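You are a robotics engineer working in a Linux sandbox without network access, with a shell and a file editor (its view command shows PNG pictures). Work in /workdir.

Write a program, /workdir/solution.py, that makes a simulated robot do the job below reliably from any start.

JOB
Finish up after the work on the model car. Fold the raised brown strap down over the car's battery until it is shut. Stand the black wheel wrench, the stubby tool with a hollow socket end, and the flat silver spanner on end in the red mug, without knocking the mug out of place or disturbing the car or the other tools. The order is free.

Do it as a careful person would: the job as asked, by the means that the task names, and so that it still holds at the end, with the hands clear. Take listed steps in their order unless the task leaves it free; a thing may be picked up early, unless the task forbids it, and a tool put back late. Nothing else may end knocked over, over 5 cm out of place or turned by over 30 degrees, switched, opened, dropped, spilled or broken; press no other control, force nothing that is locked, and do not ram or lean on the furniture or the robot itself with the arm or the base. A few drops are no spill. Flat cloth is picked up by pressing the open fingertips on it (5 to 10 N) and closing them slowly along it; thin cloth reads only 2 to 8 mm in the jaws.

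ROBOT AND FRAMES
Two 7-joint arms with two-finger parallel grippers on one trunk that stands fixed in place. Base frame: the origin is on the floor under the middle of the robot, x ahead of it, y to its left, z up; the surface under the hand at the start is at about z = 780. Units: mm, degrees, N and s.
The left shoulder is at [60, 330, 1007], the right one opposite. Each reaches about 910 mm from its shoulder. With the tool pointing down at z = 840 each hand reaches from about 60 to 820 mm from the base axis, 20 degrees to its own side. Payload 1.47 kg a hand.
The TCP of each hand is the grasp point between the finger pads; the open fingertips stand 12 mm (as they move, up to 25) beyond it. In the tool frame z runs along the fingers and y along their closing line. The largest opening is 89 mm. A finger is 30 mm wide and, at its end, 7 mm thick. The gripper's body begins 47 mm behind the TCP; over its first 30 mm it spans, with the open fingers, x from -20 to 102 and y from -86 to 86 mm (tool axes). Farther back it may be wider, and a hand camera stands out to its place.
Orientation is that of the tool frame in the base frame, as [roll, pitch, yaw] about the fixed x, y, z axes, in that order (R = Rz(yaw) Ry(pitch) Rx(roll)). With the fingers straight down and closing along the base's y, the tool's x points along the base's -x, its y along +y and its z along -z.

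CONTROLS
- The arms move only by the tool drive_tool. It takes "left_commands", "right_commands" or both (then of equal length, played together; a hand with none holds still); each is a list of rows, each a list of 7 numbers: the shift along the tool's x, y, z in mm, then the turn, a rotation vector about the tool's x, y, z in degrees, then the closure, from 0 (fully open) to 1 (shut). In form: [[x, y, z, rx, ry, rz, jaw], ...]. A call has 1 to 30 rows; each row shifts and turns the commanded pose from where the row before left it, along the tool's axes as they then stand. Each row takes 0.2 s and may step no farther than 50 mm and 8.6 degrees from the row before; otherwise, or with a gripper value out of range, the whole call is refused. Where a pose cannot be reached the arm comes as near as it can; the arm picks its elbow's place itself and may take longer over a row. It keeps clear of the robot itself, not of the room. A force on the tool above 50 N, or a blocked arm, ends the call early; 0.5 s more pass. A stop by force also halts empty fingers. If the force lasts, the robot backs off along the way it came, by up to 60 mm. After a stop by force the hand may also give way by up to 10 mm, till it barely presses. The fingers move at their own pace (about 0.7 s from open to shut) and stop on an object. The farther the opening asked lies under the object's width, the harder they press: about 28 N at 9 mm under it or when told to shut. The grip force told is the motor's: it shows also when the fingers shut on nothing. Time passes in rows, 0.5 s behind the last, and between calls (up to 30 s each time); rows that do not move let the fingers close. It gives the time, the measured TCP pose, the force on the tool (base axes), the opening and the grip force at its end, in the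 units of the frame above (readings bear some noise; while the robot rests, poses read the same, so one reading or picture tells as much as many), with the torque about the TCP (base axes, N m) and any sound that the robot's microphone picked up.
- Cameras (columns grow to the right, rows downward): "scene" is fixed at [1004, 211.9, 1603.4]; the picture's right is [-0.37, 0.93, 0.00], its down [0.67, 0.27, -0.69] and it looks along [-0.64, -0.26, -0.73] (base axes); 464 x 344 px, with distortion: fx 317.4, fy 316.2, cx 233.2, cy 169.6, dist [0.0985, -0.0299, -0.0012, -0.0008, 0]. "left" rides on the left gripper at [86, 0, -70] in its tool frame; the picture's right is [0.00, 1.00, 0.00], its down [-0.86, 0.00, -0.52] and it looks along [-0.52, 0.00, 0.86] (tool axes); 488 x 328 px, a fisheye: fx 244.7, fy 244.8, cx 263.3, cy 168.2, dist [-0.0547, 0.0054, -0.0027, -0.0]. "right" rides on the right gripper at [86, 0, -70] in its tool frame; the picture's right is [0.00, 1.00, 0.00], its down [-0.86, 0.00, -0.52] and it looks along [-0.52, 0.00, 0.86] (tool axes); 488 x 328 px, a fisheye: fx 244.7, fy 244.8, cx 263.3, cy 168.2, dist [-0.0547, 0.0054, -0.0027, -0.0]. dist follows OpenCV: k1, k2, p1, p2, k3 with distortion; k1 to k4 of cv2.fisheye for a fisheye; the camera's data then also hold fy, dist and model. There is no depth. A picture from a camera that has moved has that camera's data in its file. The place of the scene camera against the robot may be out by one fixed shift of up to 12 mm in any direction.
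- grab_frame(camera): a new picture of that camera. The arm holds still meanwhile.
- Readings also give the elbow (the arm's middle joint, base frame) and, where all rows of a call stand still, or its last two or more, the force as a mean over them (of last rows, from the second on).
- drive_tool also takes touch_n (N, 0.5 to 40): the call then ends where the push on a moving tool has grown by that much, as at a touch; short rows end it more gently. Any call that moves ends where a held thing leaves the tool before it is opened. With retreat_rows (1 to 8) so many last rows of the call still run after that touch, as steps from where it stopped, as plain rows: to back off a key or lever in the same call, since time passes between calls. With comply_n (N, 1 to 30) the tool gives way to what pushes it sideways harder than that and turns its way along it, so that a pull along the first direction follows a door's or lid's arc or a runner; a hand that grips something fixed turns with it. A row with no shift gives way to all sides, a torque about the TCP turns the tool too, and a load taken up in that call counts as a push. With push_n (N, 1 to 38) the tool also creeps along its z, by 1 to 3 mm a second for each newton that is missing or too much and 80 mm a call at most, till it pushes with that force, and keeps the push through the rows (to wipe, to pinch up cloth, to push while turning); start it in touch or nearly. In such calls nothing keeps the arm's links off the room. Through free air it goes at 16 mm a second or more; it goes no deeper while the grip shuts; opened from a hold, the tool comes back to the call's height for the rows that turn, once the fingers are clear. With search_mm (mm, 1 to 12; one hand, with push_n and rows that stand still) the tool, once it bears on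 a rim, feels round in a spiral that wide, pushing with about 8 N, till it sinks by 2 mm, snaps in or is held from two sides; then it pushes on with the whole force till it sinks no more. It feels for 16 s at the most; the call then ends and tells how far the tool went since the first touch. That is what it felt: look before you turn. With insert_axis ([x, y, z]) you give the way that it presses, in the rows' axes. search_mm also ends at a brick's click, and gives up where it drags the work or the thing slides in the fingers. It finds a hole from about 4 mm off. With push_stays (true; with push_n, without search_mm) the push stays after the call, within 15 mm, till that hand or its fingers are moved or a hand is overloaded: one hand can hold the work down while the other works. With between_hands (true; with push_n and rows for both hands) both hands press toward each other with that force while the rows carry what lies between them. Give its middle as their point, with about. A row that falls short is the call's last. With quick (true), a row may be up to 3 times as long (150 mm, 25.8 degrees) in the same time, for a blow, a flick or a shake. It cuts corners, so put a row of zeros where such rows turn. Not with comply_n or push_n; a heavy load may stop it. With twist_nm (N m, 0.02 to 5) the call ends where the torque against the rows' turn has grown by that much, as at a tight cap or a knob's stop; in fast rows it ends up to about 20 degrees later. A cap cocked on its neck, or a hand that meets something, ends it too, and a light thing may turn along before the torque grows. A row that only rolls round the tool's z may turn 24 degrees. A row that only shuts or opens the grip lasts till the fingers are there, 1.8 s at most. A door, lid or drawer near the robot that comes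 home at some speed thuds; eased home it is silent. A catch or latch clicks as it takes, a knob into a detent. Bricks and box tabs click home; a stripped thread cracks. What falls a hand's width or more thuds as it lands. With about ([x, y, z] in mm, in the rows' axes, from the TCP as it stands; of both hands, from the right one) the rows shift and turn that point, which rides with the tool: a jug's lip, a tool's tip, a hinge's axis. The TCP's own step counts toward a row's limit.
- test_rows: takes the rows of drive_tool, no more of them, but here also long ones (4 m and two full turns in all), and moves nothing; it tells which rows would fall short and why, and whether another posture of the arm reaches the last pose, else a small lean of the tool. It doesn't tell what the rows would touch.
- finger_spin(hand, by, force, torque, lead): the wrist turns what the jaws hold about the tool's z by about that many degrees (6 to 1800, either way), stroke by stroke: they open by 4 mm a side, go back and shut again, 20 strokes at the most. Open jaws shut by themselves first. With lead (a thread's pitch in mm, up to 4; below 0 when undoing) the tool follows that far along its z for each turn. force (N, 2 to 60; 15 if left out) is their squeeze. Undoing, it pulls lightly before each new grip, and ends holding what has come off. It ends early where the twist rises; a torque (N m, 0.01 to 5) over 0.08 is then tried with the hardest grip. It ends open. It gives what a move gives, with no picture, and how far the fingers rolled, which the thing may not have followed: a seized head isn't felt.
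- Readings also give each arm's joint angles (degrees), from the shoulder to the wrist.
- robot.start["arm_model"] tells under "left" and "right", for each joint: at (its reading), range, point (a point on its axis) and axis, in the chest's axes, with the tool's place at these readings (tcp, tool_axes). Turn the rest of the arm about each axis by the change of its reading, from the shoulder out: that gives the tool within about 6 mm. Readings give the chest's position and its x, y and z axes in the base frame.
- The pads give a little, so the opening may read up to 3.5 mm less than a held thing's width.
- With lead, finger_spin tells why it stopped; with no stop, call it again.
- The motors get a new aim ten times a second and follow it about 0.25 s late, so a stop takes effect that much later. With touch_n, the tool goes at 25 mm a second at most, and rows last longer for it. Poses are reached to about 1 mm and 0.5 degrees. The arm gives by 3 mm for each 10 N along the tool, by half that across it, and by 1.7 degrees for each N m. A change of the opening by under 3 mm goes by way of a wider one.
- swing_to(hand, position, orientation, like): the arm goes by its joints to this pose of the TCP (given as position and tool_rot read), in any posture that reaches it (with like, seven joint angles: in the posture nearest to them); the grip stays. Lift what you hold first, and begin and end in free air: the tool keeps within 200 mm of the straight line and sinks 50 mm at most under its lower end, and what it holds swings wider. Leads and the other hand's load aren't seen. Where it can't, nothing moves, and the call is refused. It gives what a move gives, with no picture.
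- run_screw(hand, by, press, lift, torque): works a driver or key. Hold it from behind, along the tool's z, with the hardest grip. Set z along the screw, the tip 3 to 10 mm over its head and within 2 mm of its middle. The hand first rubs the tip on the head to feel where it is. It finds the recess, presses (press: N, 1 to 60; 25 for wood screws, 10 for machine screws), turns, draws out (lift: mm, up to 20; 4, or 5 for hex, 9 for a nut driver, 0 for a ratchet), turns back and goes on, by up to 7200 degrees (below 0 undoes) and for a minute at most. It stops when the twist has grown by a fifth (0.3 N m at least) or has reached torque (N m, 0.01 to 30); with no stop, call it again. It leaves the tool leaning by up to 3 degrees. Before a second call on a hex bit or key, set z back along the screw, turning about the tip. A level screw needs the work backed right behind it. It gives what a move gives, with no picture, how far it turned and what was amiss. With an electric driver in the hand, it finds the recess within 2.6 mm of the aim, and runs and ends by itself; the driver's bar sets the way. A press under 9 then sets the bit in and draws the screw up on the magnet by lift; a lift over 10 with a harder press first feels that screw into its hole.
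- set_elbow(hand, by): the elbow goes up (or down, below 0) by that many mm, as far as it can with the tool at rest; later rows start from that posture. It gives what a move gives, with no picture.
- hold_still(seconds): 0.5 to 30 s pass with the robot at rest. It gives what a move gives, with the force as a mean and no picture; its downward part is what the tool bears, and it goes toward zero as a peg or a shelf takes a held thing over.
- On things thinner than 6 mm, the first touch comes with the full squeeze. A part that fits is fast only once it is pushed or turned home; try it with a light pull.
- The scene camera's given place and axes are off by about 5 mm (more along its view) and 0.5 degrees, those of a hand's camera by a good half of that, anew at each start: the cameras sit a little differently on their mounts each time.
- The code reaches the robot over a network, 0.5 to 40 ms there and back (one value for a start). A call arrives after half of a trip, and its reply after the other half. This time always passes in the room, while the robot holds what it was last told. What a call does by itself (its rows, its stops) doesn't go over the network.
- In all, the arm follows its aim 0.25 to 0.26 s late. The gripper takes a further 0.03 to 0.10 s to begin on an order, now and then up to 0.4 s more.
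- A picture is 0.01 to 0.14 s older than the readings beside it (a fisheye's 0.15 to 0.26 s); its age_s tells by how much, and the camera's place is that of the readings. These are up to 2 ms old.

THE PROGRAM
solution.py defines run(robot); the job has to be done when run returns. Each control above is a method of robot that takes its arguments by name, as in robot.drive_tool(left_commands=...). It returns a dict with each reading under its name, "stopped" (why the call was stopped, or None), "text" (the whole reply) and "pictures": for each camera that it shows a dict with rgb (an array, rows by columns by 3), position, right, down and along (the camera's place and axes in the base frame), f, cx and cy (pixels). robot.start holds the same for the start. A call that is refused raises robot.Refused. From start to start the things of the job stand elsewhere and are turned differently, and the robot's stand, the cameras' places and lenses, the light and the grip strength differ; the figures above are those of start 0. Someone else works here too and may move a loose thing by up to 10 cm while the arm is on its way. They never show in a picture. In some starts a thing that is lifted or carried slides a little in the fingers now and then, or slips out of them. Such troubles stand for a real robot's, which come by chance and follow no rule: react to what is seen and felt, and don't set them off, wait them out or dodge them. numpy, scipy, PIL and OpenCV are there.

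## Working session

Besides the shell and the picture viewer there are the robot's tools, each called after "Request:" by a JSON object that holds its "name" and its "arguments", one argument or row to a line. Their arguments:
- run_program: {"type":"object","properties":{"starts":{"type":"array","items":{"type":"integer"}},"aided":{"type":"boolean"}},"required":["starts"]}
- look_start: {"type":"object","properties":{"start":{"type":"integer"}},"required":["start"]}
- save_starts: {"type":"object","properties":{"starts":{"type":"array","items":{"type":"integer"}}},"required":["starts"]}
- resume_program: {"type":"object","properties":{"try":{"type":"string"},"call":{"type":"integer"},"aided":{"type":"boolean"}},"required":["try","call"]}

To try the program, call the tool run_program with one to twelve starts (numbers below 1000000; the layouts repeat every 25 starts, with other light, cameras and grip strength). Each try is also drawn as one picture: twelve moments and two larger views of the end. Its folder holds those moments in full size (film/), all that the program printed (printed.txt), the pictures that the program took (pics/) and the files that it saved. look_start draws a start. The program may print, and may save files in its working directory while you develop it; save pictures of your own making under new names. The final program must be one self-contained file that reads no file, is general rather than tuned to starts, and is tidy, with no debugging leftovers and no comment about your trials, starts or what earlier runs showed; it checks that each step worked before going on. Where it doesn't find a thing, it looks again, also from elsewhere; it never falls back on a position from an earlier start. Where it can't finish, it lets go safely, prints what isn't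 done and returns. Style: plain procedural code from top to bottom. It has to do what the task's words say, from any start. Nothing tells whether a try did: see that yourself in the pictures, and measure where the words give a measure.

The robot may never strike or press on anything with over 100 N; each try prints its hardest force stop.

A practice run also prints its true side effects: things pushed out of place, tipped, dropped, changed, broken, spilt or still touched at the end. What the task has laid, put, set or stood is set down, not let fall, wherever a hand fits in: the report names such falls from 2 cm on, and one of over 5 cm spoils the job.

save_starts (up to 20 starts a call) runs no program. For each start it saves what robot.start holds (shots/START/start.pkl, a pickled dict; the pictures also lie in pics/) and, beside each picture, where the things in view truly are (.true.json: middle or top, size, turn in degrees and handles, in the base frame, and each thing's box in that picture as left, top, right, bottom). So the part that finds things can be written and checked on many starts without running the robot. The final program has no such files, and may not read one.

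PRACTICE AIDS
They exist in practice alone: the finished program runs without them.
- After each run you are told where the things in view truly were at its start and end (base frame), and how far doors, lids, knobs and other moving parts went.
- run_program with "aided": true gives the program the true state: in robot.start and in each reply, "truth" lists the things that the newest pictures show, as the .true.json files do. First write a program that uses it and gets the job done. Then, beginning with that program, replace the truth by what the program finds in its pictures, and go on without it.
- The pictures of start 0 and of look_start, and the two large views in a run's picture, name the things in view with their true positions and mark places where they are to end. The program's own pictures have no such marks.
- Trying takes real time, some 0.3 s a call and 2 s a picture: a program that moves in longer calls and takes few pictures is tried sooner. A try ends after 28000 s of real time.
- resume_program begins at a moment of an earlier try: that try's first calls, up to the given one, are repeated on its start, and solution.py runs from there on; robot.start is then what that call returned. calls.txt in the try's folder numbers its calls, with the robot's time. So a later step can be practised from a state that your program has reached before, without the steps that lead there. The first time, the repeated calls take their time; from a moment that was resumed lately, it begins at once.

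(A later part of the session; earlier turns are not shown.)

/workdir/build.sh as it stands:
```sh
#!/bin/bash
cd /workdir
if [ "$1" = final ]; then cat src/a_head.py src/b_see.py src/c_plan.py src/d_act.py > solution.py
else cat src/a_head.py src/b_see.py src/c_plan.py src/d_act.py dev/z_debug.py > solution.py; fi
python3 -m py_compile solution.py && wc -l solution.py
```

```bash
cd /workdir; ./build.sh final; cmp solution.py dev/final_v2.py && echo same; cat src/d_act.py
```

```text
1722 solution.py
same


# ---------------------------------------------------------------- moving and looking

def measured(job, hand):
    reading = job["reading"]
    return (np.array(reading[hand + "_position"], float),
            Rotation.from_euler("xyz", reading[hand + "_tool_rot"], degrees=True).as_matrix())


def joints_of(job, hand):
    return np.array(job["reading"][hand + "_joint angles"], float)


def opening_of(job, hand):
    return job["reading"][hand + "_opening"]


def pose_of(job, hand):
    """The pose that the hand was last told."""
    tcp, axes = job["aim"][hand]
    return np.r_[tcp, bearing(axes[:, 1]) + 90, np.degrees(np.arctan2(axes[2, 0], -axes[2, 2]))]


def note_aim(job, hand, poses):
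    """Note which of the told poses the hand has come to; gives whether it is at one of them."""
    tcp, axes = measured(job, hand)
    told = tool_axes(poses[:, 3], poses[:, 4])
    turned = np.degrees(Rotation.from_matrix(axes.T @ told).magnitude())
    miss = np.linalg.norm(poses[:, :3] - tcp, axis=1) + 2 * turned
    k = np.argmin(miss)
    job["aim"][hand] = (poses[k, :3], told[k]) if miss[k] < 5 else (tcp, axes)
    return miss[k] < 9


def steps_along(job, hand, way, mm, degrees):
    """The poses, and the rows of drive_tool, that lead the hand through a list of poses."""
    (tcp, axes), now = job["aim"][hand], pose_of(job, hand)
    askew = Rotation.from_matrix(axes.T @ tool_axes(now[3], now[4])).as_rotvec(degrees=True)
    righting = int(np.linalg.norm(askew) / 5 + 0.9)
    poses, rows = [now], []
    for _ in range(righting):
        poses.append(now)
        rows.append(np.r_[0, 0, 0, askew / righting, job["closure"][hand]].tolist())
        axes = axes @ Rotation.from_rotvec(askew / righting, degrees=True).as_matrix()
    way = np.array(way, float)
    way[:, 3] += 360 * np.round((now[3] - way[0, 3]) / 360)
    for corner in way:
        change = corner - poses[-1]
        count = int(max(np.linalg.norm(change[:3]) / mm, np.linalg.norm(change[3:]) / degrees)) + 1
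        for pose in np.linspace(poses[-1], corner, count + 1)[1:]:
            ahead = tool_axes(pose[3], pose[4])
            turn = Rotation.from_matrix(axes.T @ ahead).as_rotvec(degrees=True)
            poses.append(pose)
            rows.append(np.r_[axes.T @ (pose[:3] - tcp), turn, job["closure"][hand]].tolist())
            tcp, axes = pose[:3], ahead
    return np.array(poses), rows


def can_follow(job, hand, way):
    _, rows = steps_along(job, hand, way, 400, 30)
    return hand + " hand would fall short" not in job["robot"].test_rows(**{hand + "_commands": rows[:30]})


def drive(job, hand, way, mm=35.0, degrees=7.0, touch=None):
    """Move the hand through a list of poses; gives whether a touch of the given force ended the move."""
    poses, rows = steps_along(job, hand, way, mm, degrees)
    options = {"touch_n": touch} if touch else {}
    for first in range(0, len(rows), 30):
        try:
            job["reading"] = job["robot"].drive_tool(**{hand + "_commands": rows[first:first + 30]}, **options)
        except job["robot"].Refused as refusal:
            raise Setback(f"a move of the {hand} arm was refused: {refusal}") from None
        job["heard"] += str(job["reading"].get("heard", ""))
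        stopped, part = job["reading"]["stopped"], poses[first:first + 31]
        arrived = note_aim(job, hand, between([part], 12)[0] if stopped else part[-1:])
        if job["held"][hand] and opening_of(job, hand) < 3:
            raise Setback(f"the {job['held'][hand]['name']} slipped out of the fingers")
        if stopped and touch and "as much as was asked" in stopped:
            return True
        if stopped or not arrived:
            raise Setback(stopped or f"the {hand} arm fell short of its way")
    return False


def set_fingers(job, hand, opening):
    if job["closure"][hand] != 1 - opening / FULL_OPENING:
        job["closure"][hand] = 1 - opening / FULL_OPENING
        job["reading"] = job["robot"].drive_tool(**{hand + "_commands": [[0] * 6 + [job["closure"][hand]]]})


def rise(job, hand):
    """Bring an empty hand up to the height of travel; an arm near the end of its reach does so on a slant."""
    now = pose_of(job, hand)
    if now[2] > TRAVEL_HEIGHT - 30:
        return
    top = raised(now, TRAVEL_HEIGHT - now[2])
    if can_follow(job, hand, [top]):
        drive(job, hand, [raised(now, 30)], mm=10.0)
        drive(job, hand, [top])
        return
    outward = np.r_[heading(bearing(now[:3] - job["models"][hand]["points"][0])), 0, 0]
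    for share, offset in itertools.product((0.7, 0.4, 0.15), (-60, 60, -130, 130)):
        way = [now + share * (top - now), top + offset * outward]
        if can_follow(job, hand, way) and not drive(job, hand, way, mm=5.0, touch=4.0):
            return
    raise Setback(f"the {hand} hand finds no way up")


def swing_once(job, hand, pose, joints):
    """Gives whether the robot had a way to the pose."""
    orientation = Rotation.from_matrix(tool_axes(pose[3], pose[4])).as_euler("xyz", degrees=True)
    try:
        job["reading"] = job["robot"].swing_to(hand=hand, position=pose[:3].tolist(), orientation=orientation.tolist(),
                                               like=joints.tolist())
    except job["robot"].Refused:
        return False
    job["last hand"] = hand
    if not note_aim(job, hand, pose[None]):
        raise Setback(f"the {hand} arm did not arrive: {job['reading']['stopped']}")
    return True


def swing(job, hand, pose, joints):
    """Bring an empty hand up to a safe height and over to a pose, the other hand out of its way."""
    other, model = HANDS[hand == "left"], job["models"][hand]
    if pose is not PARK[hand] and np.linalg.norm(pose_of(job, other)[:3] - PARK[other][:3]) > 20:
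        park(job, other)
    rise(job, hand)
    if not swing_once(job, hand, pose, joints):
        between_joints = (joints_of(job, hand) + joints)[None] / 2
        tcp, axes, _, _ = forward(model, between_joints)
        halfway = np.r_[tcp[0, :2], TRAVEL_HEIGHT + 40, bearing(axes[0, :, 1]) + 90, 0.0]
        if not (swing_once(job, hand, halfway, solve(model, between_joints, halfway[None], 15)[0][0])
                and swing_once(job, hand, pose, joints)):
            raise Setback(f"the {hand} arm cannot swing to where it should")


def park(job, hand):
    swing(job, hand, PARK[hand], job["models"][hand]["parked"])


def view_of(job, hand, picture):
    """A picture made ready for use; open, empty fingers in it serve to place the camera better."""
    camera, opening = job["cameras"][hand], opening_of(job, hand)
    view = make_view(picture, *measured(job, hand), opening, camera)
    if opening > 30 and not job["held"][hand]:
        shift, rating = fit_camera(view, opening)
        if rating > camera["rating"]:
            camera.update(shift=camera["shift"] + shift, rating=rating)
            view["position"] = view["position"] + view["tool_axes"] @ shift
    return view


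def look(job, hand):
    return view_of(job, hand, job["robot"].grab_frame(camera=hand)["pictures"][hand])


def look_from(job, poses, costs=0.0):
    """A picture from that one of the poses, each with its cost, which an empty hand reaches best."""
    choices = []
    for hand in HANDS:
        merits, joints = rate_ways(job, hand, [[pose] for pose in poses], hand_boxes(FULL_OPENING),
                                   obstacles(job, hand), (-25, 0, 25))
        merits -= costs + np.abs(joints - joints_of(job, hand)).max(1) / 400 + 0.4 * (hand != job["last hand"])
        choices += [(merits[k], hand, poses[k], joints[k]) for k in np.flatnonzero(merits > -50)]
    for _, hand, pose, joints in sorted(choices, key=lambda choice: -choice[0])[:6]:
        try:
            swing(job, hand, pose, joints)
        except Setback as setback:
            print("Looking from elsewhere:", setback)
            continue
        set_fingers(job, hand, FULL_OPENING)
        return look(job, hand)
    raise Setback("no hand gets to where it should look from")


def look_over(job, place):
    """A picture of a place on the bench from above."""
    return look_from(job, [pose_with(CAMERA, at_height(place, BENCH + 390) + 40 * heading(yaw), yaw, 12.0)
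                           for yaw in LOOK_YAWS + job["look turn"]])


def lookouts(job, near):
    """Pictures for a search along the whole bench, the nearest to a place first."""
    places = [(400, -250), (400, 250), (280, 0), (500, 0), (350, -450), (350, 450)]
    for place in sorted(places, key=lambda place: 0 if near is None else np.hypot(*(near[:2] - place))):
        try:
            yield place, look_over(job, place)
        except Setback as setback:
            print("Skipped a look:", setback)


# ---------------------------------------------------------------- keeping track of things

def note_mug(job, view, area):
    """Look for the mug in an area of a picture; gives how far it has moved, or None if it is not seen."""
    scene = job["scene"]
    place, rating = find_mug(view, area)
    if rating < SEEN["mug"]:
        return None
    moved = np.inf if scene["mug"] is None else np.linalg.norm(place - scene["mug"])
    if moved > 15:
        scene["handle free"] = np.zeros(len(HANDLE_WAYS), bool)
    scene["mug"] = place
    scene["handle free"] |= handle_free(view, place)
    return moved


def note_tool(job, view, name, near, reach, strictness=1.0):
    """Look for a lying tool round a place in a picture; gives how far it has moved, or None if it is not seen."""
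    scene = job["scene"]
    found = [find_tool(view, name, area_round(near, reach), scene["car"])]
    if np.abs(scene["mug"] - near[:2]).max() < reach + MUG_RADIUS:
        found.append(find_tool(view, name, area_round(scene["mug"], MUG_RADIUS), None, MUG_RIM))
    place, rating = max(found, key=lambda item: item[1])
    before = scene["lying"].get(name)
    if before is not None:
        stayed, its_rating = fit_lying(view, name, before)
        if its_rating - doubt_at(scene["car"], stayed) > 0.85 * rating:
            place = stayed
    if rating < strictness * SEEN[name]:
        return None
    scene["lying"][name] = place
    if before is None:
        return np.inf
    return np.linalg.norm(lying_ends(name, place) - lying_ends(name, before), axis=1).max()


def note_held(job, hand, view):
    """Measure how the tool sits in the fingers; gives how far its free end has shifted, or None if it is not seen."""
    held = job["held"][hand]
    fit, rating = fit_held(view, held, np.arange(-14.0, 15.0, 2.0), np.arange(-12.0, 13.0, 1.5))
    if rating < SEEN_HELD[held["name"]]:
        fit, rating = fit_held(view, held, np.arange(-30.0, 21.0, 2.0), np.arange(-25.0, 46.0, 1.5))
        if rating < SEEN_HELD[held["name"]] + 0.12:
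            return None
    shift = np.linalg.norm(fit[:3] - held["fit"][:3])
    if shift > 3:
        held["fit"] = fit
    return shift


def survey(job):
    """First places of the car, the mug and the tools, from the pictures of the start."""
    scene = job["scene"]
    views = [view_of(job, hand, job["robot"].start["pictures"][hand]) for hand in HANDS]
    car, rating = find_car(views)
    if rating >= SEEN["car"]:
        scene["car"] = car
    place, rating = max((find_mug(view, BENCH_AREA) for view in views), key=lambda item: item[1])
    if rating >= SEEN["mug"]:
        scene["mug"] = place
        scene["handle free"] = np.any([handle_free(view, place) for view in views], 0)
    for name in LENGTH:
        places = [find_tool(view, name, BENCH_AREA, scene["car"])[0] for view in views]
        ratings = np.array([[fit_lying(view, name, place)[1] - doubt_at(scene["car"], place) for view in views]
                            for place in places])
        best = np.argmax(ratings.max(1) + 0.5 * ratings.min(1))
        if ratings[best].max() >= SEEN[name]:
            scene["lying"][name] = places[best]
            views = [without_wrench(view, lying_ends(name, places[best])) for view in views]


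def search_mug(job):
    for place, view in lookouts(job, job["scene"]["mug"]):
        if note_mug(job, view, area_round(place, 280)) is not None:
            return
    raise Setback("the mug was not found")


def views_of_mug(job, earlier):
    """Pictures of the mug from above and from two sides, and then the earlier ones if it has not moved since."""
    scene, yaws = job["scene"], LOOK_YAWS + job["look turn"]
    for _ in range(4):
        views = [look_over(job, scene["mug"])]
        moved = note_mug(job, views[0], area_round(scene["mug"], 150))
        if moved is None:
            search_mug(job)
        elif moved < 50:
            poses = [pose_with(CAMERA, at_height(scene["mug"], MUG_RIM + 230) + 225 * heading(yaw), yaw, -10.0)
                     for yaw in yaws]
            costs = np.abs(scene["mug"][0] - 180 * heading(yaws)[:, 0] - strip_middle(scene)) / 500
            views.append(look_from(job, poses, costs))
            apart = np.abs(wrap(yaws - pose_of(job, job["last hand"])[3]))
            views.append(look_from(job, poses, costs + np.abs(apart - 100) / 50))
            if all(np.linalg.norm(fit_mug(view, scene["mug"])[0] - scene["mug"]) < 9 for view in views[1:]):
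                return views + (earlier if moved < 6 else [])
        earlier = []
    raise Setback("the mug does not stay in one place")


def note_mug_contents(job, views):
    """Note which tools stand in the mug or lie across it."""
    scene = job["scene"]
    for view in views:
        scene["handle free"] |= handle_free(view, scene["mug"])
    scene["standing"] = {}
    for name in LENGTH:
        if name in scene["lying"] and scene["lying"][name][3] == BENCH:
            continue
        scene["lying"].pop(name, None)
        across, _ = find_tool(views[0], name, area_round(scene["mug"], MUG_RADIUS), None, MUG_RIM)
        if np.mean([fit_lying(view, name, across)[1] for view in views]) > SEEN[name]:
            scene["lying"][name] = across
            continue
        ends = find_standing(views, name, scene["mug"], scene["standing"].values())
        if ends is not None:
            scene["standing"][name] = ends
            if name == "wrench":
                views = [without_wrench(view, ends + at_height(scene["mug"], 0.0)) for view in views]


def locate(job, name):
    """Look for a tool where it was last, then in the mug, then along the whole bench."""
    scene, near, views = job["scene"], job["last seen"].get(name), []
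    left_in_mug = near is not None and np.linalg.norm(near[:2] - scene["mug"]) < MUG_RADIUS
    if near is not None and not left_in_mug:
        if note_tool(job, look_over(job, near), name, near, 220) is not None:
            return
    for _ in range(3 if left_in_mug else int(near is not None)):
        views = views_of_mug(job, views)
        note_mug_contents(job, views)
        if name in scene["standing"] or name in scene["lying"]:
            return
        job["look turn"] += LOOK_TURN
    for place, view in lookouts(job, near):
< truncated lines 330-341 >
...ene"]
    if scene["car"] is None:
        car, rating = find_car([look_from(job, [pose_with(CAMERA, np.array([380, y, BENCH + 400]), 180, -10.0)])
                                for y in (-150, 200)])
        if rating < SEEN["car"]:
            raise Setback("the car was not found")
        scene["car"] = car
    car, views = scene["car"], []
    for offset in ([0, -20, 0], [0, 140, 0], [-90, 60, 0]):
        poses = [pose_with(CAMERA, on_car(car, HINGE + offset + [-back, 0, height])[0], car[2] + 180, pitch)
                 for back, height, pitch in STRAP_LOOKS]
        views.append(look_from(job, poses, 0.3 * np.arange(len(poses))))
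    car, rating = fit_car(views, car)
    car, angle, strap_rating = fit_strap(views, car)
    if rating < SEEN["car"] or strap_rating < SEEN["strap"]:
        scene["car"] = None
        raise Setback("the strap is not seen where the car should have it")
    scene["car"] = car
    return angle


def fold_strap(job, angle, force):
    """Lay the strap down with the shut fingertips and press it home; gives whether it was felt to shut."""
    for plan in plan_strap(job, angle)[:4]:
        hand, way = plan["hand"], plan["way"]
        swing(job, hand, way[0], plan["joints"])
        if can_follow(job, hand, way[1:]):
            break
    else:
        raise Setback("no arm can follow the strap")
    set_fingers(job, hand, 0.0)
    job["heard"] = ""
    drive(job, hand, way[1:2])
    blocked = drive(job, hand, way[2:-1], mm=5.0, touch=6.0)
    pressed = not blocked and drive(job, hand, [raised(way[-1], -9)], mm=1.0, touch=force)
    now = pose_of(job, hand)
    drive(job, hand, [raised(now, 40), np.r_[now[:2] + way[0, :2] - way[1, :2], way[0, 2:]]])
    if blocked:
        raise Setback("the fingers met something on the strap's way down")
    return "click" in job["heard"] or (pressed and now[2] < way[-1, 2] + 2)


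def shut_strap(job):
    """Gives whether the strap was felt and seen to be shut."""
    felt_shut, force = False, 8.0
    for _ in range(6):
        try:
            angle = inspect_strap(job)
            if felt_shut and angle < 8:
                return True
            felt_shut, force = fold_strap(job, angle, force), min(force + 3, 14.0)
        except Setback as setback:
            print("Strap:", setback)
            recover(job)
    return False


# ---------------------------------------------------------------- taking a tool

def approach_tool(job, name):
    """Bring a hand over the tool, leaning along it, until what it sees from there agrees with its plan."""
    scene = job["scene"]
    scene["clutter"] = np.zeros((0, 4))
    plan = choose_grip(job, name)
    for _ in range(6):
        hand, end, place = plan["hand"], plan["held"]["end"], scene["lying"][name]
        try:
            swing(job, hand, raised(grip_pose(plan["held"], place), LOOK_LIFT), plan["joints"])
        except Setback:
            job["setbacks"].append((name, hand, end))
            raise
        set_fingers(job, hand, FULL_OPENING)
        view = look(job, hand)
        moved = note_tool(job, view, name, place, 140)
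        if moved is None:
            raise Setback(f"the {name} is no longer where it was")
        note_mug(job, view, area_round(scene["mug"], 120))
        scene["clutter"] = find_clutter(view, name, scene["lying"][name])
        plan = choose_grip(job, name, (hand, end))
        if moved < 30:
            pose = grip_pose(plan["held"], scene["lying"][name])
            if ((plan["hand"], plan["held"]["end"]) == (hand, end)
                    and can_follow(job, hand, [raised(pose, 60), pose, raised(pose, 120)])):
                return plan
            job["setbacks"].append((name, hand, end))
            plan = choose_grip(job, name)
    raise Setback(f"no arm gets at the {name}")


def take_tool(job, name):
    """Grip the lying tool near one end and lift it; gives the hand that holds it."""
    scene, plan = job["scene"], approach_tool(job, name)
    hand, held, level = plan["hand"], plan["held"], scene["lying"][name][3]
    set_fingers(job, hand, plan["opening"])
    for height, touch in ((70, None), (32, 4.0)) if held["can stand"] else ((150, None),):
        if drive(job, hand, [raised(grip_pose(held, scene["lying"][name]), height)], touch=touch):
            raise Setback(f"the hand met something over the {name}")
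        moved = note_tool(job, look(job, hand), name, scene["lying"][name], 110, 0.75)
        if moved is None or moved > 12:
            raise Setback(f"the {name} has moved")
    pose = grip_pose(held, scene["lying"][name])
    if drive(job, hand, [raised(pose, 6)], mm=4.0, touch=3.0):
        raise Setback(f"the fingers met something beside the {name}")
    if drive(job, hand, [raised(pose, -10 if level == BENCH else -2)], mm=0.8, touch=3.0):
        drive(job, hand, [raised(pose_of(job, hand), 0.2 + fingertip(GRIP_WIDTH[name]) - fingertip(plan["opening"]))])
    elif level == BENCH:
        raise Setback("the fingertips did not find the bench")
    set_fingers(job, hand, 0.0)
    sits_well = abs(opening_of(job, hand) - GRIP_WIDTH[name]) < 5
    if sits_well and held["can stand"]:
        fit, rating = fit_held(look(job, hand), held, np.arange(-40.0, 21.0), [0.0])
        slide = (fit[:3] - held["fit"][:3]) @ held_axis(held["fit"])
        held["fit"][:3] += slide * held_axis(held["fit"])
        sits_well = rating >= SEEN_HELD[name] and abs(slide) < GRIP_PLAY[name]
    if not sits_well:
        set_fingers(job, hand, plan["opening"])
        job["setbacks"].append((name, hand, held["end"]))
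        raise Setback(f"the {name} does not sit in the fingers as it should")
    held["source"] = scene["lying"].pop(name)
    job["held"][hand], pose = held, pose_of(job, hand)
    drive(job, hand, [raised(pose, 60)], mm=11.0)
    return hand


# ---------------------------------------------------------------- standing a tool in the mug

def foot_of(job, hand):
    """Where the held tool's free end is."""
    tcp, axes = measured(job, hand)
    return tcp + axes @ job["held"][hand]["fit"][:3]


def carry(job, hand, goal):
    """Carry the held tool to a pose, lifting it higher first if need be; gives whether there was a way."""
    for way in plan_carry(job, hand, job["held"][hand], goal):
        if can_follow(job, hand, way):
            drive(job, hand, way, mm=30.0, degrees=8.0)
            return True
    if foot_of(job, hand)[2] > BENCH + 100:
        return False
    drive(job, hand, [raised(pose_of(job, hand), 60)], mm=25.0)
    return carry(job, hand, goal)


def bring_to_mug(job, hand):
    """Carry the tool to beside the mug, until the plan suits what the camera sees from there; gives the yaw."""
    scene, held = job["scene"], job["held"][hand]
    yaws = [yaw for yaw, _ in plan_stand(job, hand, held, held["source"])]
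    for _ in range(5):
        yaw = next((yaw for yaw in yaws[:6] if carry(job, hand, way_to_mug(scene, held, yaw, held["source"])[0])), None)
        if yaw is None:
            raise Setback(f"there is no way to stand the {held['name']} in the mug as it is held")
        view = look(job, hand)
        shift = note_held(job, hand, view)
        view = without_held(view, held)
        moved = note_mug(job, view, area_round(scene["mug"], 150))
        if moved is None:
            drive(job, hand, [raised(pose_of(job, hand), 90) + [0, 0, 0, 0, 25]])
            view = without_held(look(job, hand), held)
            if note_mug(job, view, area_round(scene["mug"], 250)) is None:
                raise Setback("the mug is no longer where it was")
        elif shift is None:
            job["bad yaws"].append(yaw)
        elif moved < 10 and (shift < 10 or yaw in dict(plan_stand(job, hand, held, held["source"])[:4])):
            return yaw
        for other in scene["standing"]:
            ends = find_standing([view], other, scene["mug"], [])
            if ends is not None:
                scene["standing"][other] = ends
        yaws = [yaw for yaw, _ in plan_stand(job, hand, held, held["source"])]
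    raise Setback(f"the mug and the {held['name']} are not seen to keep their places")


def lower_into_mug(job, hand, yaw):
    """Turn the tool on end and lower it into the mug; gives whether its foot bears on the mug's floor."""
    scene, held = job["scene"], job["held"][hand]

    def pose_at(height, share=0.0):
        """Into an empty mug the foot goes at its middle; the share tells how far it is from there to its spot."""
        foot = scene["mug"] + spot * (1.0 if scene["standing"] else share)
        return upright_pose(held, at_height(foot, height), yaw, lean * share)

    spot, lean, _ = best_spot(scene, held, yaw)
    way = [way_to_mug(scene, held, yaw, held["source"])[1], pose_at(entry_height(scene))]
    if not can_follow(job, hand, way + [pose_at(MUG_FLOOR, 1.0)]):
        job["bad yaws"].append(yaw)
        return False
    drive(job, hand, way, mm=30.0)
    note_held(job, hand, look(job, hand))
    if drive(job, hand, [pose_at(entry_height(scene)), pose_at(MUG_RIM + 8)], mm=4.0, touch=3.0):
        job["bad yaws"].append(yaw)
        return False
    view = look(job, hand)
    if mug_gone(without_held(view, held), scene["mug"]) or (note_held(job, hand, view) or 0) > 12:
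        return False
    spot, lean, worth = best_spot(scene, held, yaw)
    if worth < -50 or drive(job, hand, [pose_at(MUG_RIM + 8), pose_at(MUG_FLOOR + 45)], mm=4.0, touch=3.0):
        job["bad yaws"].append(yaw)
        return False
    if mug_gone(without_held(look(job, hand), held), scene["mug"]):
        return False
    way = [pose_at(MUG_FLOOR + 45 - 37 * share, share) for share in (0.33, 0.67, 1.0)]
    touched = drive(job, hand, way, mm=3.0, degrees=1.5, touch=3.0)
    touched = touched or drive(job, hand, [pose_at(MUG_FLOOR - 14, 1.0)], mm=0.8, touch=2.5)
    if touched and foot_of(job, hand)[2] < MUG_FLOOR + 12:
        return True
    job["bad yaws"].append(yaw)
    return False


def lift_tool(job, hand):
    """Raise the held tool straight up until it is clear of the mug."""
    lift = entry_height(job["scene"]) + 10 - foot_of(job, hand)[2]
    if lift > 0:
        drive(job, hand, [raised(pose_of(job, hand), lift)], mm=12.0)


def open_hand(job, hand):
    job["last seen"][job["held"][hand]["name"]] = foot_of(job, hand)
    job["held"][hand] = None
    set_fingers(job, hand, RELEASE_OPENING)


def let_go(job, hand):
    """Leave the tool standing in the mug and draw the fingers back off it."""
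    open_hand(job, hand)
    drive(job, hand, [backed_off(pose_of(job, hand))], mm=8.0)


def lay_down(job, hand, here=False):
    """Lay the held tool on a free place of the bench or, if told so or with no way to one, on what is under it."""
    held = job["held"][hand]
    if not here:
        if np.linalg.norm(foot_of(job, hand)[:2] - job["scene"]["mug"]) < MUG_RADIUS:
            lift_tool(job, hand)
        for place in free_places(job, hand, held)[:8]:
            if carry(job, hand, raised(grip_pose(held, place), 100)):
                drive(job, hand, [raised(grip_pose(held, place), 45)])
                break
    now = pose_of(job, hand)
    drive(job, hand, [raised(now, BENCH - now[2])], mm=2.0, touch=3.0)
    open_hand(job, hand)


def recover(job):
    """After a setback: lay down what is still held, and bring the hands up."""
    for hand in HANDS:
        for attempt in range(4):
            try:
                if job["held"][hand] and opening_of(job, hand) < 3:
                    open_hand(job, hand)
                elif job["held"][hand]:
                    lay_down(job, hand, here=attempt > 1)
                rise(job, hand)
                break
            except Setback as setback:
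                print("Recovering:", setback)


def choose_far_side(job):
    """The side of the mug that the spanner's hand is least likely to come from: there the wrench goes."""
    scene = job["scene"]
    source = scene["lying"].get("spanner", scene["mug"])
    held = nominal_hold("spanner", -1, TILTS[0], REACH["spanner", -1])
    merits = np.maximum(stand_merits(job, HANDS[int(source[1] < -100)], held, source), 0)
    merits = sum(np.roll(merits, shift) for shift in range(-2, 3))
    scene["far side"] = -heading(STAND_YAWS[np.argmax(merits)])[:2]


def stand_tool(job, name):
    """Take a lying tool and stand it in the mug; one that cannot be gripped near an end is only shifted."""
    job["bad yaws"] = []
    choose_far_side(job)
    hand = take_tool(job, name)
    if not job["held"][hand]["can stand"]:
        lay_down(job, hand)
        return
    for _ in range(4):
        if lower_into_mug(job, hand, bring_to_mug(job, hand)):
            let_go(job, hand)
            return
        print(f"The {name} did not go into the mug as planned; looking again.")
        lift_tool(job, hand)
    raise Setback(f"the {name} does not go into the mug")


def stand_tools(job):
    """Stand the tools in the mug, the wrench first, until both are seen there or have had their tries."""
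    scene = job["scene"]
    for name in 2 * list(LENGTH):
        for _ in range(MOST_STEPS):
            if name in scene["standing"] or job["vain searches"][name] == MOST_SEARCHES or any(job["held"].values()):
                break
            try:
                if scene["mug"] is None:
                    search_mug(job)
                elif name in scene["lying"]:
                    stand_tool(job, name)
                else:
                    locate(job, name)
            except Setback as setback:
                print(f"{name.capitalize()}:", setback)
                if name in scene["lying"]:
                    job["last seen"][name] = scene["lying"].pop(name)
                job["look turn"] += LOOK_TURN
                recover(job)


# ---------------------------------------------------------------- the job

def run(robot):
    job = {"robot": robot, "reading": robot.start, "models": {hand: arm_model(robot.start, hand) for hand in HANDS},
           "cameras": {hand: {"shift": np.zeros(3), "rating": SEEN["fingers"]} for hand in HANDS},
           "closure": dict.fromkeys(HANDS, 0.0), "held": dict.fromkeys(HANDS), "heard": "", "last hand": "right",
           "last seen": {}, "vain searches": dict.fromkeys(LENGTH, 0),
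           "setbacks": [], "look turn": 0.0, "bad yaws": [],
           "scene": {"car": None, "mug": None, "handle free": None, "far side": None, "clutter": None,
                     "lying": {}, "standing": {}}}
    job["aim"] = {hand: measured(job, hand) for hand in HANDS}
    survey(job)

    missing = [] if shut_strap(job) else ["the strap is not shut"]
    stand_tools(job)
    missing += [f"the {name} does not stand in the mug" for name in LENGTH if name not in job["scene"]["standing"]]

    recover(job)
    try:
        park(job, job["last hand"])
    except Setback as setback:
        print("Parking:", setback)
    print("Not done: " + "; ".join(missing) + "." if missing else "The strap is shut and both tools stand in the mug.")
```

```bash
cd /workdir; ls runs/020_start207/pics | head -60; cat MONT
```

```text
000_left.json
000_left.png
000_right.json
000_right.png
000_scene.json
000_scene.png
004_right.json
004_right.png
006_right.json
006_right.png
009_right.json
009_right.png
025_left.json
025_left.png
028_left.json
028_left.png
030_left.json
030_left.png
033_left.json
033_left.png
038_right.json
038_right.png
043_right.json
043_right.png
045_right.json
045_right.png
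051_right.json
051_right.png
060_right.json
060_right.png
062_right.json
062_right.png
069_left.json
069_left.png
073_right.json
073_right.png
077_left.json
077_left.png
082_left.json
082_left.png
102_left.json
102_left.png
105_left.json
105_left.png
109_left.json
109_left.png
111_left.json
111_left.png
117_left.json
117_left.png
126_left.json
126_left.png
128_left.json
128_left.png
133_left.json
133_left.png
135_left.json
135_left.png
141_left.json
141_left.png
#!/usr/bin/env python3
import sys, cv2, numpy as np, glob
run, ns = sys.argv[1], sys.argv[2:]
ims = []
for n in ns:
    f = [x for x in glob.glob(f'/workdir/runs/{run}/pics/{int(n.rstrip("lr")):03d}_*.png') if 'scene' not in x and (n[-1] not in 'lr' or x.split('_')[-1][0] == n[-1])][0]
    im = cv2.imread(f); cv2.putText(im, f.split('/')[-1][:-4], (5, 18), 0, 0.6, (0, 255, 255), 2); ims.append(im)
while len(ims) % 3: ims.append(np.zeros_like(ims[0]))
cv2.imwrite('/tmp/m.png', np.vstack([np.hstack(ims[i:i + 3]) for i in range(0, len(ims), 3)]))
```

```bash
cd /workdir; ./MONT 020_start207 38 43 45 51 60 62
```

```text
(no output)
```

View /tmp/m.png

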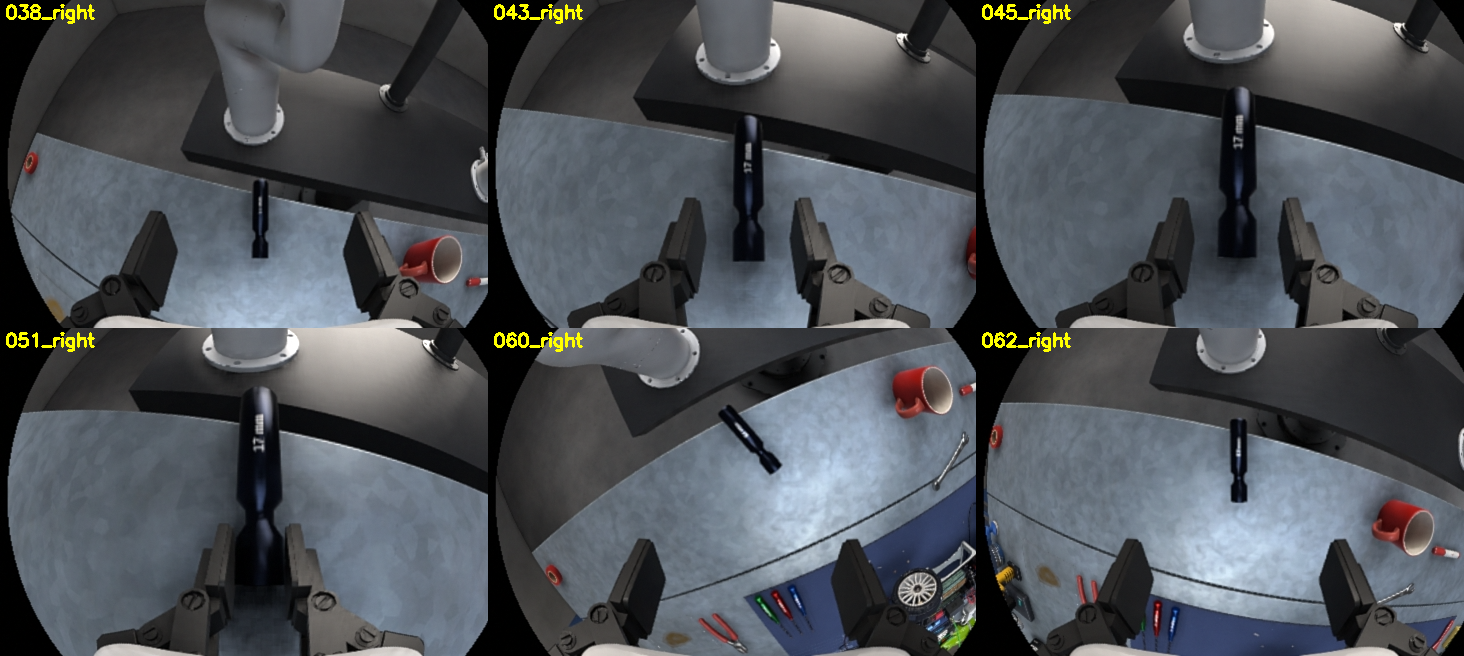

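```bash
cd /workdir; cat src/a_head.py; grep -n "def " src/b_see.py; cat dev/z_debug.py | head -150
```

```text
"""Shut the model car's battery strap and stand the wheel wrench and the spanner in the red mug.

Units: mm, degrees, N. A hand pose is [x, y, z, yaw, pitch]: yaw is the way the hand's camera side
faces, pitch how far the fingers lean from straight down toward that side. A lying tool's place is
[x, y, yaw, height of what it lies on]. A held tool's fit is [x, y, z, angle]: its free end in the
tool frame, and the angle of its axis from the tool frame's x toward its z.
"""
import itertools

import cv2
import numpy as np
from scipy import fft
from scipy.spatial.transform import Rotation

UP = np.array([0.0, 0.0, 1.0])
HANDS = ("left", "right")
BENCH = 780.0
BENCH_AREA = (150.0, 600.0, -560.0, 560.0)
FULL_OPENING = 89.0
CAMERA = np.array([86.0, 0.0, -70.0])
ARM_MARGIN = 45.0
POST = np.array([[-107.0, 0.0, 750.0], [-107.0, 0.0, 1500.0]])

MUG_RADIUS, MUG_INSIDE = 39.0, 35.0
MUG_FLOOR, MUG_RIM = BENCH + 7, BENCH + 95
HANDLE_WAYS = np.arange(0.0, 360.0, 10.0)
HANDLE_ARC = np.array([[52, 78], [65, 71], [72, 56], [66, 39], [52, 29]]) + [0, BENCH]

# The car's frame: origin under the near rear wheel's outer face, x across the car, y to its front.
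AXLE_HEIGHT = BENCH + 100
WHEELBASE = 330.0
HINGE = np.array([103.0, 27.0, AXLE_HEIGHT])
STRAP_LENGTH = 140.0
# The bench is bare from its near edge to the mat that the car stands on.
EDGE_BEFORE_CAR, MAT_BEFORE_CAR = 428.0, 100.0

# Half widths along each tool: the wrench from socket to handle, the spanner from ring to open jaw.
WRENCH_PROFILE = np.array([[-63, 12.7], [-36, 12.7], [-29, 7.5], [-22, 7.5], [-16, 12.7], [60, 12.7], [63, 10]])
SPANNER_PROFILE = np.array([[-66, 6.4], [-55, 6.0], [0, 6.0], [20, 6.5], [45, 7.6], [58, 9.8]])
LENGTH = {"wrench": 126.0, "spanner": 174.0}
AXIS_HEIGHT = {"wrench": 13.0, "spanner": 4.0}
GRIP_WIDTH = {"wrench": 26.0, "spanner": 13.0}
GRIP_PLAY = {"wrench": 6.0, "spanner": 10.0}
MOST_LEAN = {"wrench": 0.0, "spanner": 12.0}
# By the end that is left free and goes into the mug: how far from it the fingers grip, and its width.
REACH = {("wrench", -1): 110.0, ("wrench", 1): 112.0, ("spanner", -1): 129.0, ("spanner", 1): 136.0}
FOOT_WIDTH = {("wrench", -1): 26.0, ("wrench", 1): 26.0, ("spanner", -1): 22.0, ("spanner", 1): 29.0}

TILTS = (45.0, 37.0, 53.0, 29.0, 21.0)
SHIFT_TILTS = (20.0, 0.0, 40.0)
STAND_YAWS = np.arange(0.0, 360.0, 15.0)
LOOK_YAWS = np.arange(0.0, 360.0, 45.0)
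LOOK_TURN = 19.0
MOST_STEPS, MOST_SEARCHES = 10, 3
LOOK_LIFT = 260.0
RELEASE_OPENING = 40.0
PUSH_RADIUS = 105.0
# For looks at the strap: how far the camera is back from its hinge and above it, and the hand's pitch.
STRAP_LOOKS = ((160, 280, -8.0), (200, 260, -18.0), (250, 250, -28.0), (300, 250, -32.0))
TRAVEL_HEIGHT = BENCH + 295
PARK = {"left": np.array([360.0, 660.0, BENCH + 400, 170.0, 0.0]),
        "right": np.array([360.0, -660.0, BENCH + 400, 190.0, 0.0])}

# The least ratings at which a thing counts as seen.
SEEN = {"wrench": 0.45, "spanner": 0.3, "mug": 0.3, "mug from close": 0.21, "car": 0.35, "strap": 0.3, "fingers": 0.45}
SEEN_HELD = {"wrench": 0.35, "spanner": 0.22}
# For a standing tool: the least rating, and what is added to that, divided by the number of pictures.
SEEN_STANDING = {"wrench": (0.16, 0.21), "spanner": (0.26, 0.66)}


class Setback(Exception):
    """A step did not work; the job goes on by looking again."""


# ---------------------------------------------------------------- geometry

def unit(v):
    return v / (np.linalg.norm(v, axis=-1, keepdims=True) + 1e-9)


def heading(degrees):
    a = np.radians(degrees)
    return np.stack([np.cos(a), np.sin(a), np.zeros_like(a)], -1)


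def bearing(v):
    return np.degrees(np.arctan2(v[..., 1], v[..., 0]))


def wrap(degrees):
    return (degrees + 180.0) % 360.0 - 180.0


def at_height(xy, z):
    xy = np.asarray(xy, float)[..., :2]
    return np.concatenate([xy, np.broadcast_to(z, xy.shape[:-1])[..., None]], -1)


def segment_distance(points, a, b):
    share = np.clip((points - a) @ (b - a) / ((b - a) @ (b - a) + 1e-9), 0, 1)
    return np.linalg.norm(points - a - share[..., None] * (b - a), axis=-1)


def tool_axes(yaw, pitch):
    """The tool's axes as the columns of a matrix, for one pose or many."""
    yaw, pitch = np.broadcast_arrays(np.asarray(yaw, float), np.radians(pitch))
    ahead, c, s = heading(yaw), np.cos(pitch)[..., None], np.sin(pitch)[..., None]
    x, z = c * ahead + s * UP, s * ahead - c * UP
    return np.stack([x, np.cross(z, x), z], -1)


def pose_with(point, place, yaw, pitch):
    """The hand pose that brings a point of the tool frame to a place."""
    return np.r_[place - tool_axes(yaw, pitch) @ point, yaw, pitch]


def raised(pose, by):
    return pose + np.array([0, 0, by, 0, 0])


def fingertip(opening):
    """How far the fingertips stand beyond the TCP; the fingers swing on 55 mm links."""
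    return np.sqrt(55.0 ** 2 - (opening / 2 - 9) ** 2) - 30


def hand_boxes(opening):
    """The hand as boxes (low corner, high corner) in the tool frame, the fingers' ends first."""
    w, tip = opening / 2, fingertip(opening)
    boxes = []
    for low, high in (([-15, w, tip - 12], [15, w + 7, tip]),
                      ([-15, w, tip - 45], [15, w + 14, tip - 12]),
                      ([-20, w, -95], [20, w + 42, tip - 42])):
        boxes += [(low, high), ([low[0], -high[1], low[2]], [high[0], -low[1], high[2]])]
    boxes += [([-38, -54, -160], [38, 54, -49]), ([-58, -17, -128], [-38, 17, -80]),
              ([38, -24, -95], [104, 24, -47])]
    return np.array(boxes, float)


def box_corners(boxes):
    return np.stack([np.where(pick, boxes[:, 1], boxes[:, 0]) for pick in itertools.product((0, 1), repeat=3)], 1)


def on_car(car, points):
    """Points of the car's frame in the base frame; car is [x, y, yaw], or an array of such."""
    car, points = np.asarray(car, float)[..., None, :], np.atleast_2d(points)
    return (at_height(car, 0.0) + points[..., :1] * heading(car[..., 2])
            + points[..., 1:2] * heading(car[..., 2] + 90) + points[..., 2:] * UP)


def strip_middle(scene):
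    """The x of the middle of the bench's bare strip."""
    if scene["car"] is None:
        return np.mean(BENCH_AREA[:2])
    return scene["car"][0] - (EDGE_BEFORE_CAR + MAT_BEFORE_CAR) / 2


def exposure(scene, points):
    """How badly a tool that slips out at these points would land: 0 on the bare strip, more by its edge or the car."""
    off = points[..., 0] - strip_middle(scene)
    return np.clip(-off - 70, 0, 150) / 50 + np.clip(off - 120, 0, 140) / 70


def climb(score, start, steps, levels=4):
    """Maximise a score, which rates many parameter rows at once, on ever finer grids."""
    best, steps = np.array(start, float), np.array(steps, float)
    grid = np.array(list(itertools.product(range(-2, 3), repeat=len(best))))
    grid = grid[np.argsort(np.abs(grid).sum(1), kind="stable")]
    for _ in range(levels):
        for _ in range(3):
            rates = score(best + grid * steps)
            move = grid[np.argmax(rates)]
            best = best + move * steps
            if np.abs(move).max() < 2:
                break
        steps /= 2
    return best, float(rates.max())
5:def project(view, points):
15:def make_view(picture, tcp, axes, opening, camera):
36:def sample(view, points):
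45:def step_across(view, points, normals, pixels):
52:def soft(value, scale):
56:def seen_mean(values, weights, seen, least):
61:def fit_camera(view, opening):
69:    def rate(shifts, pixels):
77:def ground_grid(area, step, z):
82:def area_round(place, reach):
86:def peaks(rates, count, spacing):
97:def tool_outline(name):
119:def off_mouth(view, points, mug):
126:def rate_tool(view, name, centre, axis, flat, pixels, least, mug=None):
160:def pixel_size(view, place):
164:def colour_suits(view, name, place):
179:def doubt_at(car, places):
188:def fit_lying(view, name, guess):
190:    def rate(rows, pixels):
201:def find_tool(view, name, area, car, level=BENCH):
231:def find_clutter(view, name, place):
246:def lying_ends(name, place):
250:def held_axis(fit):
255:def held_ends(held, fit):
259:def without(view, points):
267:def without_held(view, held):
271:def without_wrench(view, ends):
276:def rate_held(view, held, fits, pixels):
283:def fit_held(view, held, slides, turns):
290:    def rate(rows, pixels):
306:def rate_bar(view, foot, axis, mug):
324:def rate_standing(views, name, foot, axis, mug, pixels):
334:def find_standing(views, name, mug, others):
338:    def line(rows):
342:    def rate(rows, pixels):
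363:def rate_mug(view, places, pixels):
395:def fit_mug(view, guess):
401:def find_mug(view, area):
416:def mug_gone(view, mug):
423:def handle_free(view, mug):
436:def rate_wheel(view, places, yaw):
447:def fit_car(views, guess):
448:    def rate(cars):
457:def find_car(views):
472:def strap_point(angle, radius, above=0.0):
478:def rate_strap(view, cars, angles):
480:    def brown(points):
495:def fit_strap(views, car):
497:    def rate(rows):


# ======== development logging
import pickle as _pk, time as _tm, traceback as _tb
np.set_printoptions(precision=1, suppress=True, linewidth=170)
_D = {"truth": {}, "n": 0, "t": 0.0, "calls": 0, "log": []}
_TN = {"wrench": "wheel wrench", "spanner": "spanner"}


class _Spy:
    def __init__(self, robot):
        self._r = robot
        self.start, self.Refused = robot.start, robot.Refused
        self._take(robot.start)

    def _take(self, r):
        for t in r.get("truth") or []:
            _D["truth"][t["name"]] = dict(t, seen_at=_D["calls"])
        _D["t"] = r.get("time", _D["t"])

    def __getattr__(self, name):
        f = getattr(self._r, name)

        def g(**k):
            r = f(**k)
            _D["calls"] += 1
            self._take(r)
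            if name == "grab_frame":
                _D["n"] += 1
                _D["rgb"] = r["pictures"][k["camera"]]["rgb"]
            if r.get("stopped") and "as much as" not in r["stopped"]:
                _P("   STOP", name, r["stopped"][:200])
            if r.get("heard"):
                _P("   HEARD", r["heard"])
            return r
        return g


def _P(*a):
    with open("log.txt", "a") as f:
        _print(f"[{_D['calls']:3d} {_D['t']:5.0f}s]", *a, file=f)


_print = print


def print(*a):
    _P("##", *a)
    _print(*a)


def _true_mug():
    t = _D["truth"].get("mug")
    return None if t is None else np.array(t["centre"][:2]) - 18.6 * heading(t["yaw"])[:2]


def _wrap(name, after):
    f = globals()[name]

    def g(*a, **k):
        t0 = _tm.process_time()
        r = f(*a, **k)
        after(r, _tm.process_time() - t0, *a, **k)
        return r
    globals()[name] = g


def _after_look(view, dt, job, hand, *a, **k):
    view["n"] = _D["n"]
    if job["cameras"][hand]["rating"] != _D.get("cam" + hand):
        _D["cam" + hand] = job["cameras"][hand]["rating"]
        _P(f"  camera {hand} {job['cameras'][hand]['shift']} r={_D['cam' + hand]:.2f}")
    small = {k: v for k, v in view.items() if k != "planes"}
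    _pk.dump({"view": small, "rgb": _D["rgb"], "opening": opening_of(job, hand), "hand": hand, "truth": _D["truth"], "calls": _D["calls"],
              "held": job["held"][hand], "camera": job["cameras"][hand], "scene": job["scene"]}, open(f"v{_D['n']:03d}.pkl", "wb"))


def _after_tool(r, dt, view, name, *a, **k):
    t = _D["truth"].get(_TN[name])
    e = "" if t is None else f"err {r[0][:2] - t['centre'][:2]} {wrap(r[0][2] - t['yaw']):.1f}"
    _P(f"  v{view.get('n', 0)} find {name} {r[0]} r={r[1]:.2f} {e} {dt:.1f}s")


def _after_mug(r, dt, view, *a, **k):
    t = _true_mug()
    _P(f"  v{view.get('n', 0)} mug {r[0]} r={r[1]:.2f}", "" if t is None else f"err {r[0] - t}", f"{dt:.1f}s")


def _true_axis(t):
    return np.array(t["centre"])


def _after_held(r, dt, view, held, *a, **k):
    t = _D["truth"].get(_TN[held["name"]])
    tip, axis = r[0][:3], held_axis(r[0])
    c = view["tcp"] + view["tool_axes"] @ (tip - axis * LENGTH[held["name"]] / 2)
    e = "" if t is None else f"err(tool) {view['tool_axes'].T @ (c - t['centre'])} tilt {t.get('tilt')} true(tool) {view['tool_axes'].T @ (t['centre'] - view['tcp'])}"
    _P(f"  v{view.get('n', 0)} held {held['name']} d={r[0] - held['fit']} reach {(tip - held['grip']) @ axis:.0f} r={r[1]:.2f} {e} {dt:.1f}s")


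def _after_standing(r, dt, views, name, mug, *a, **k):
    t = _D["truth"].get(_TN[name])
    if r is None:
        return _P(f"  v{views[0].get('n', 0)} x{len(views)} standing {name} none r={_D['climb']:.2f} {dt:.1f}s")
    d = r[1] - r[0]
    e = "" if t is None else f"err {r.mean(0) + np.r_[mug, 0] - t['centre']} tilt {t.get('tilt')}"
    _P(f"  v{views[0].get('n', 0)} x{len(views)} standing {name} foot {r[0][:2]} lean {np.degrees(np.arccos(d[2] / np.linalg.norm(d))):.0f} to {bearing(d):.0f} r={_D['climb']:.2f} {e} {dt:.1f}s")


def _after_strap(r, dt, *a, **k):
    t = _D["truth"].get("left battery strap")
    e = "" if t is None else f"err {on_car(r[0], HINGE)[0] - t['pivot']} now {t.get('now')}"
    _P(f"  strap car {r[0]} angle {r[1]:.1f} r={r[2]:.2f} {e} {dt:.1f}s")


def _after_drive(r, dt, job, hand, way, mm=0, degrees=0, touch=None, **k):
    _P(f"drive {hand} -> {pose_of(job, hand)} told {np.array(way[-1])}" if r else f"drive {hand} -> {pose_of(job, hand)}", "TOUCH" if r else "",
       f"F {job['reading'][hand + '_wrist_force']} op {opening_of(job, hand)}")


_wrap("look", _after_look)
_wrap("find_tool", _after_tool)
_wrap("find_mug", _after_mug)
_fit_mug = fit_mug


def fit_mug(view, guess):
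    import sys
    r = _fit_mug(view, guess)
    if sys._getframe(1).f_code.co_name != "<genexpr>" or sys._getframe(2).f_code.co_name == "views_of_mug":
        _after_mug(r, 0.0, view)
    return r


_wrap("fit_held", _after_held)
_wrap("find_standing", _after_standing)
_wrap("climb", lambda r, dt, *a, **k: _D.update(climb=r[1]))
_wrap("fit_strap", _after_strap)
_wrap("drive", _after_drive)
_wrap("swing", lambda r, dt, job, hand, *a, **k: _P(f"swing {hand} -> {pose_of(job, hand)} q {joints_of(job, hand)}"))
_wrap("set_fingers", lambda r, dt, job, hand, o: _P(f"fingers {hand} {o} -> {opening_of(job, hand)}"))
_wrap("best_spot", lambda r, dt, *a, **k: __import__("sys")._getframe(2).f_code.co_name == "lower_into_mug" and _P("  spot", r[0], f"lean {r[1]:.0f} worth {r[2]:.1f}"))
_wrap("choose_grip", lambda p, dt, *a, **k: _P(f"  grip {p['hand']} end {p['held']['end']} fit {p['held']['fit']} open {p['opening']} merit {p['merit']:.1f} stand {p['held']['can stand']} {dt:.1f}s"))
_wrap("plan_stand", lambda p, dt, *a, **k: _P("  stand", [(int(y), round(float(m), 1)) for y, m in p[:5]], f"{dt:.1f}s"))
_run = run


def run(robot):
    try:
        _run(_Spy(robot))
```

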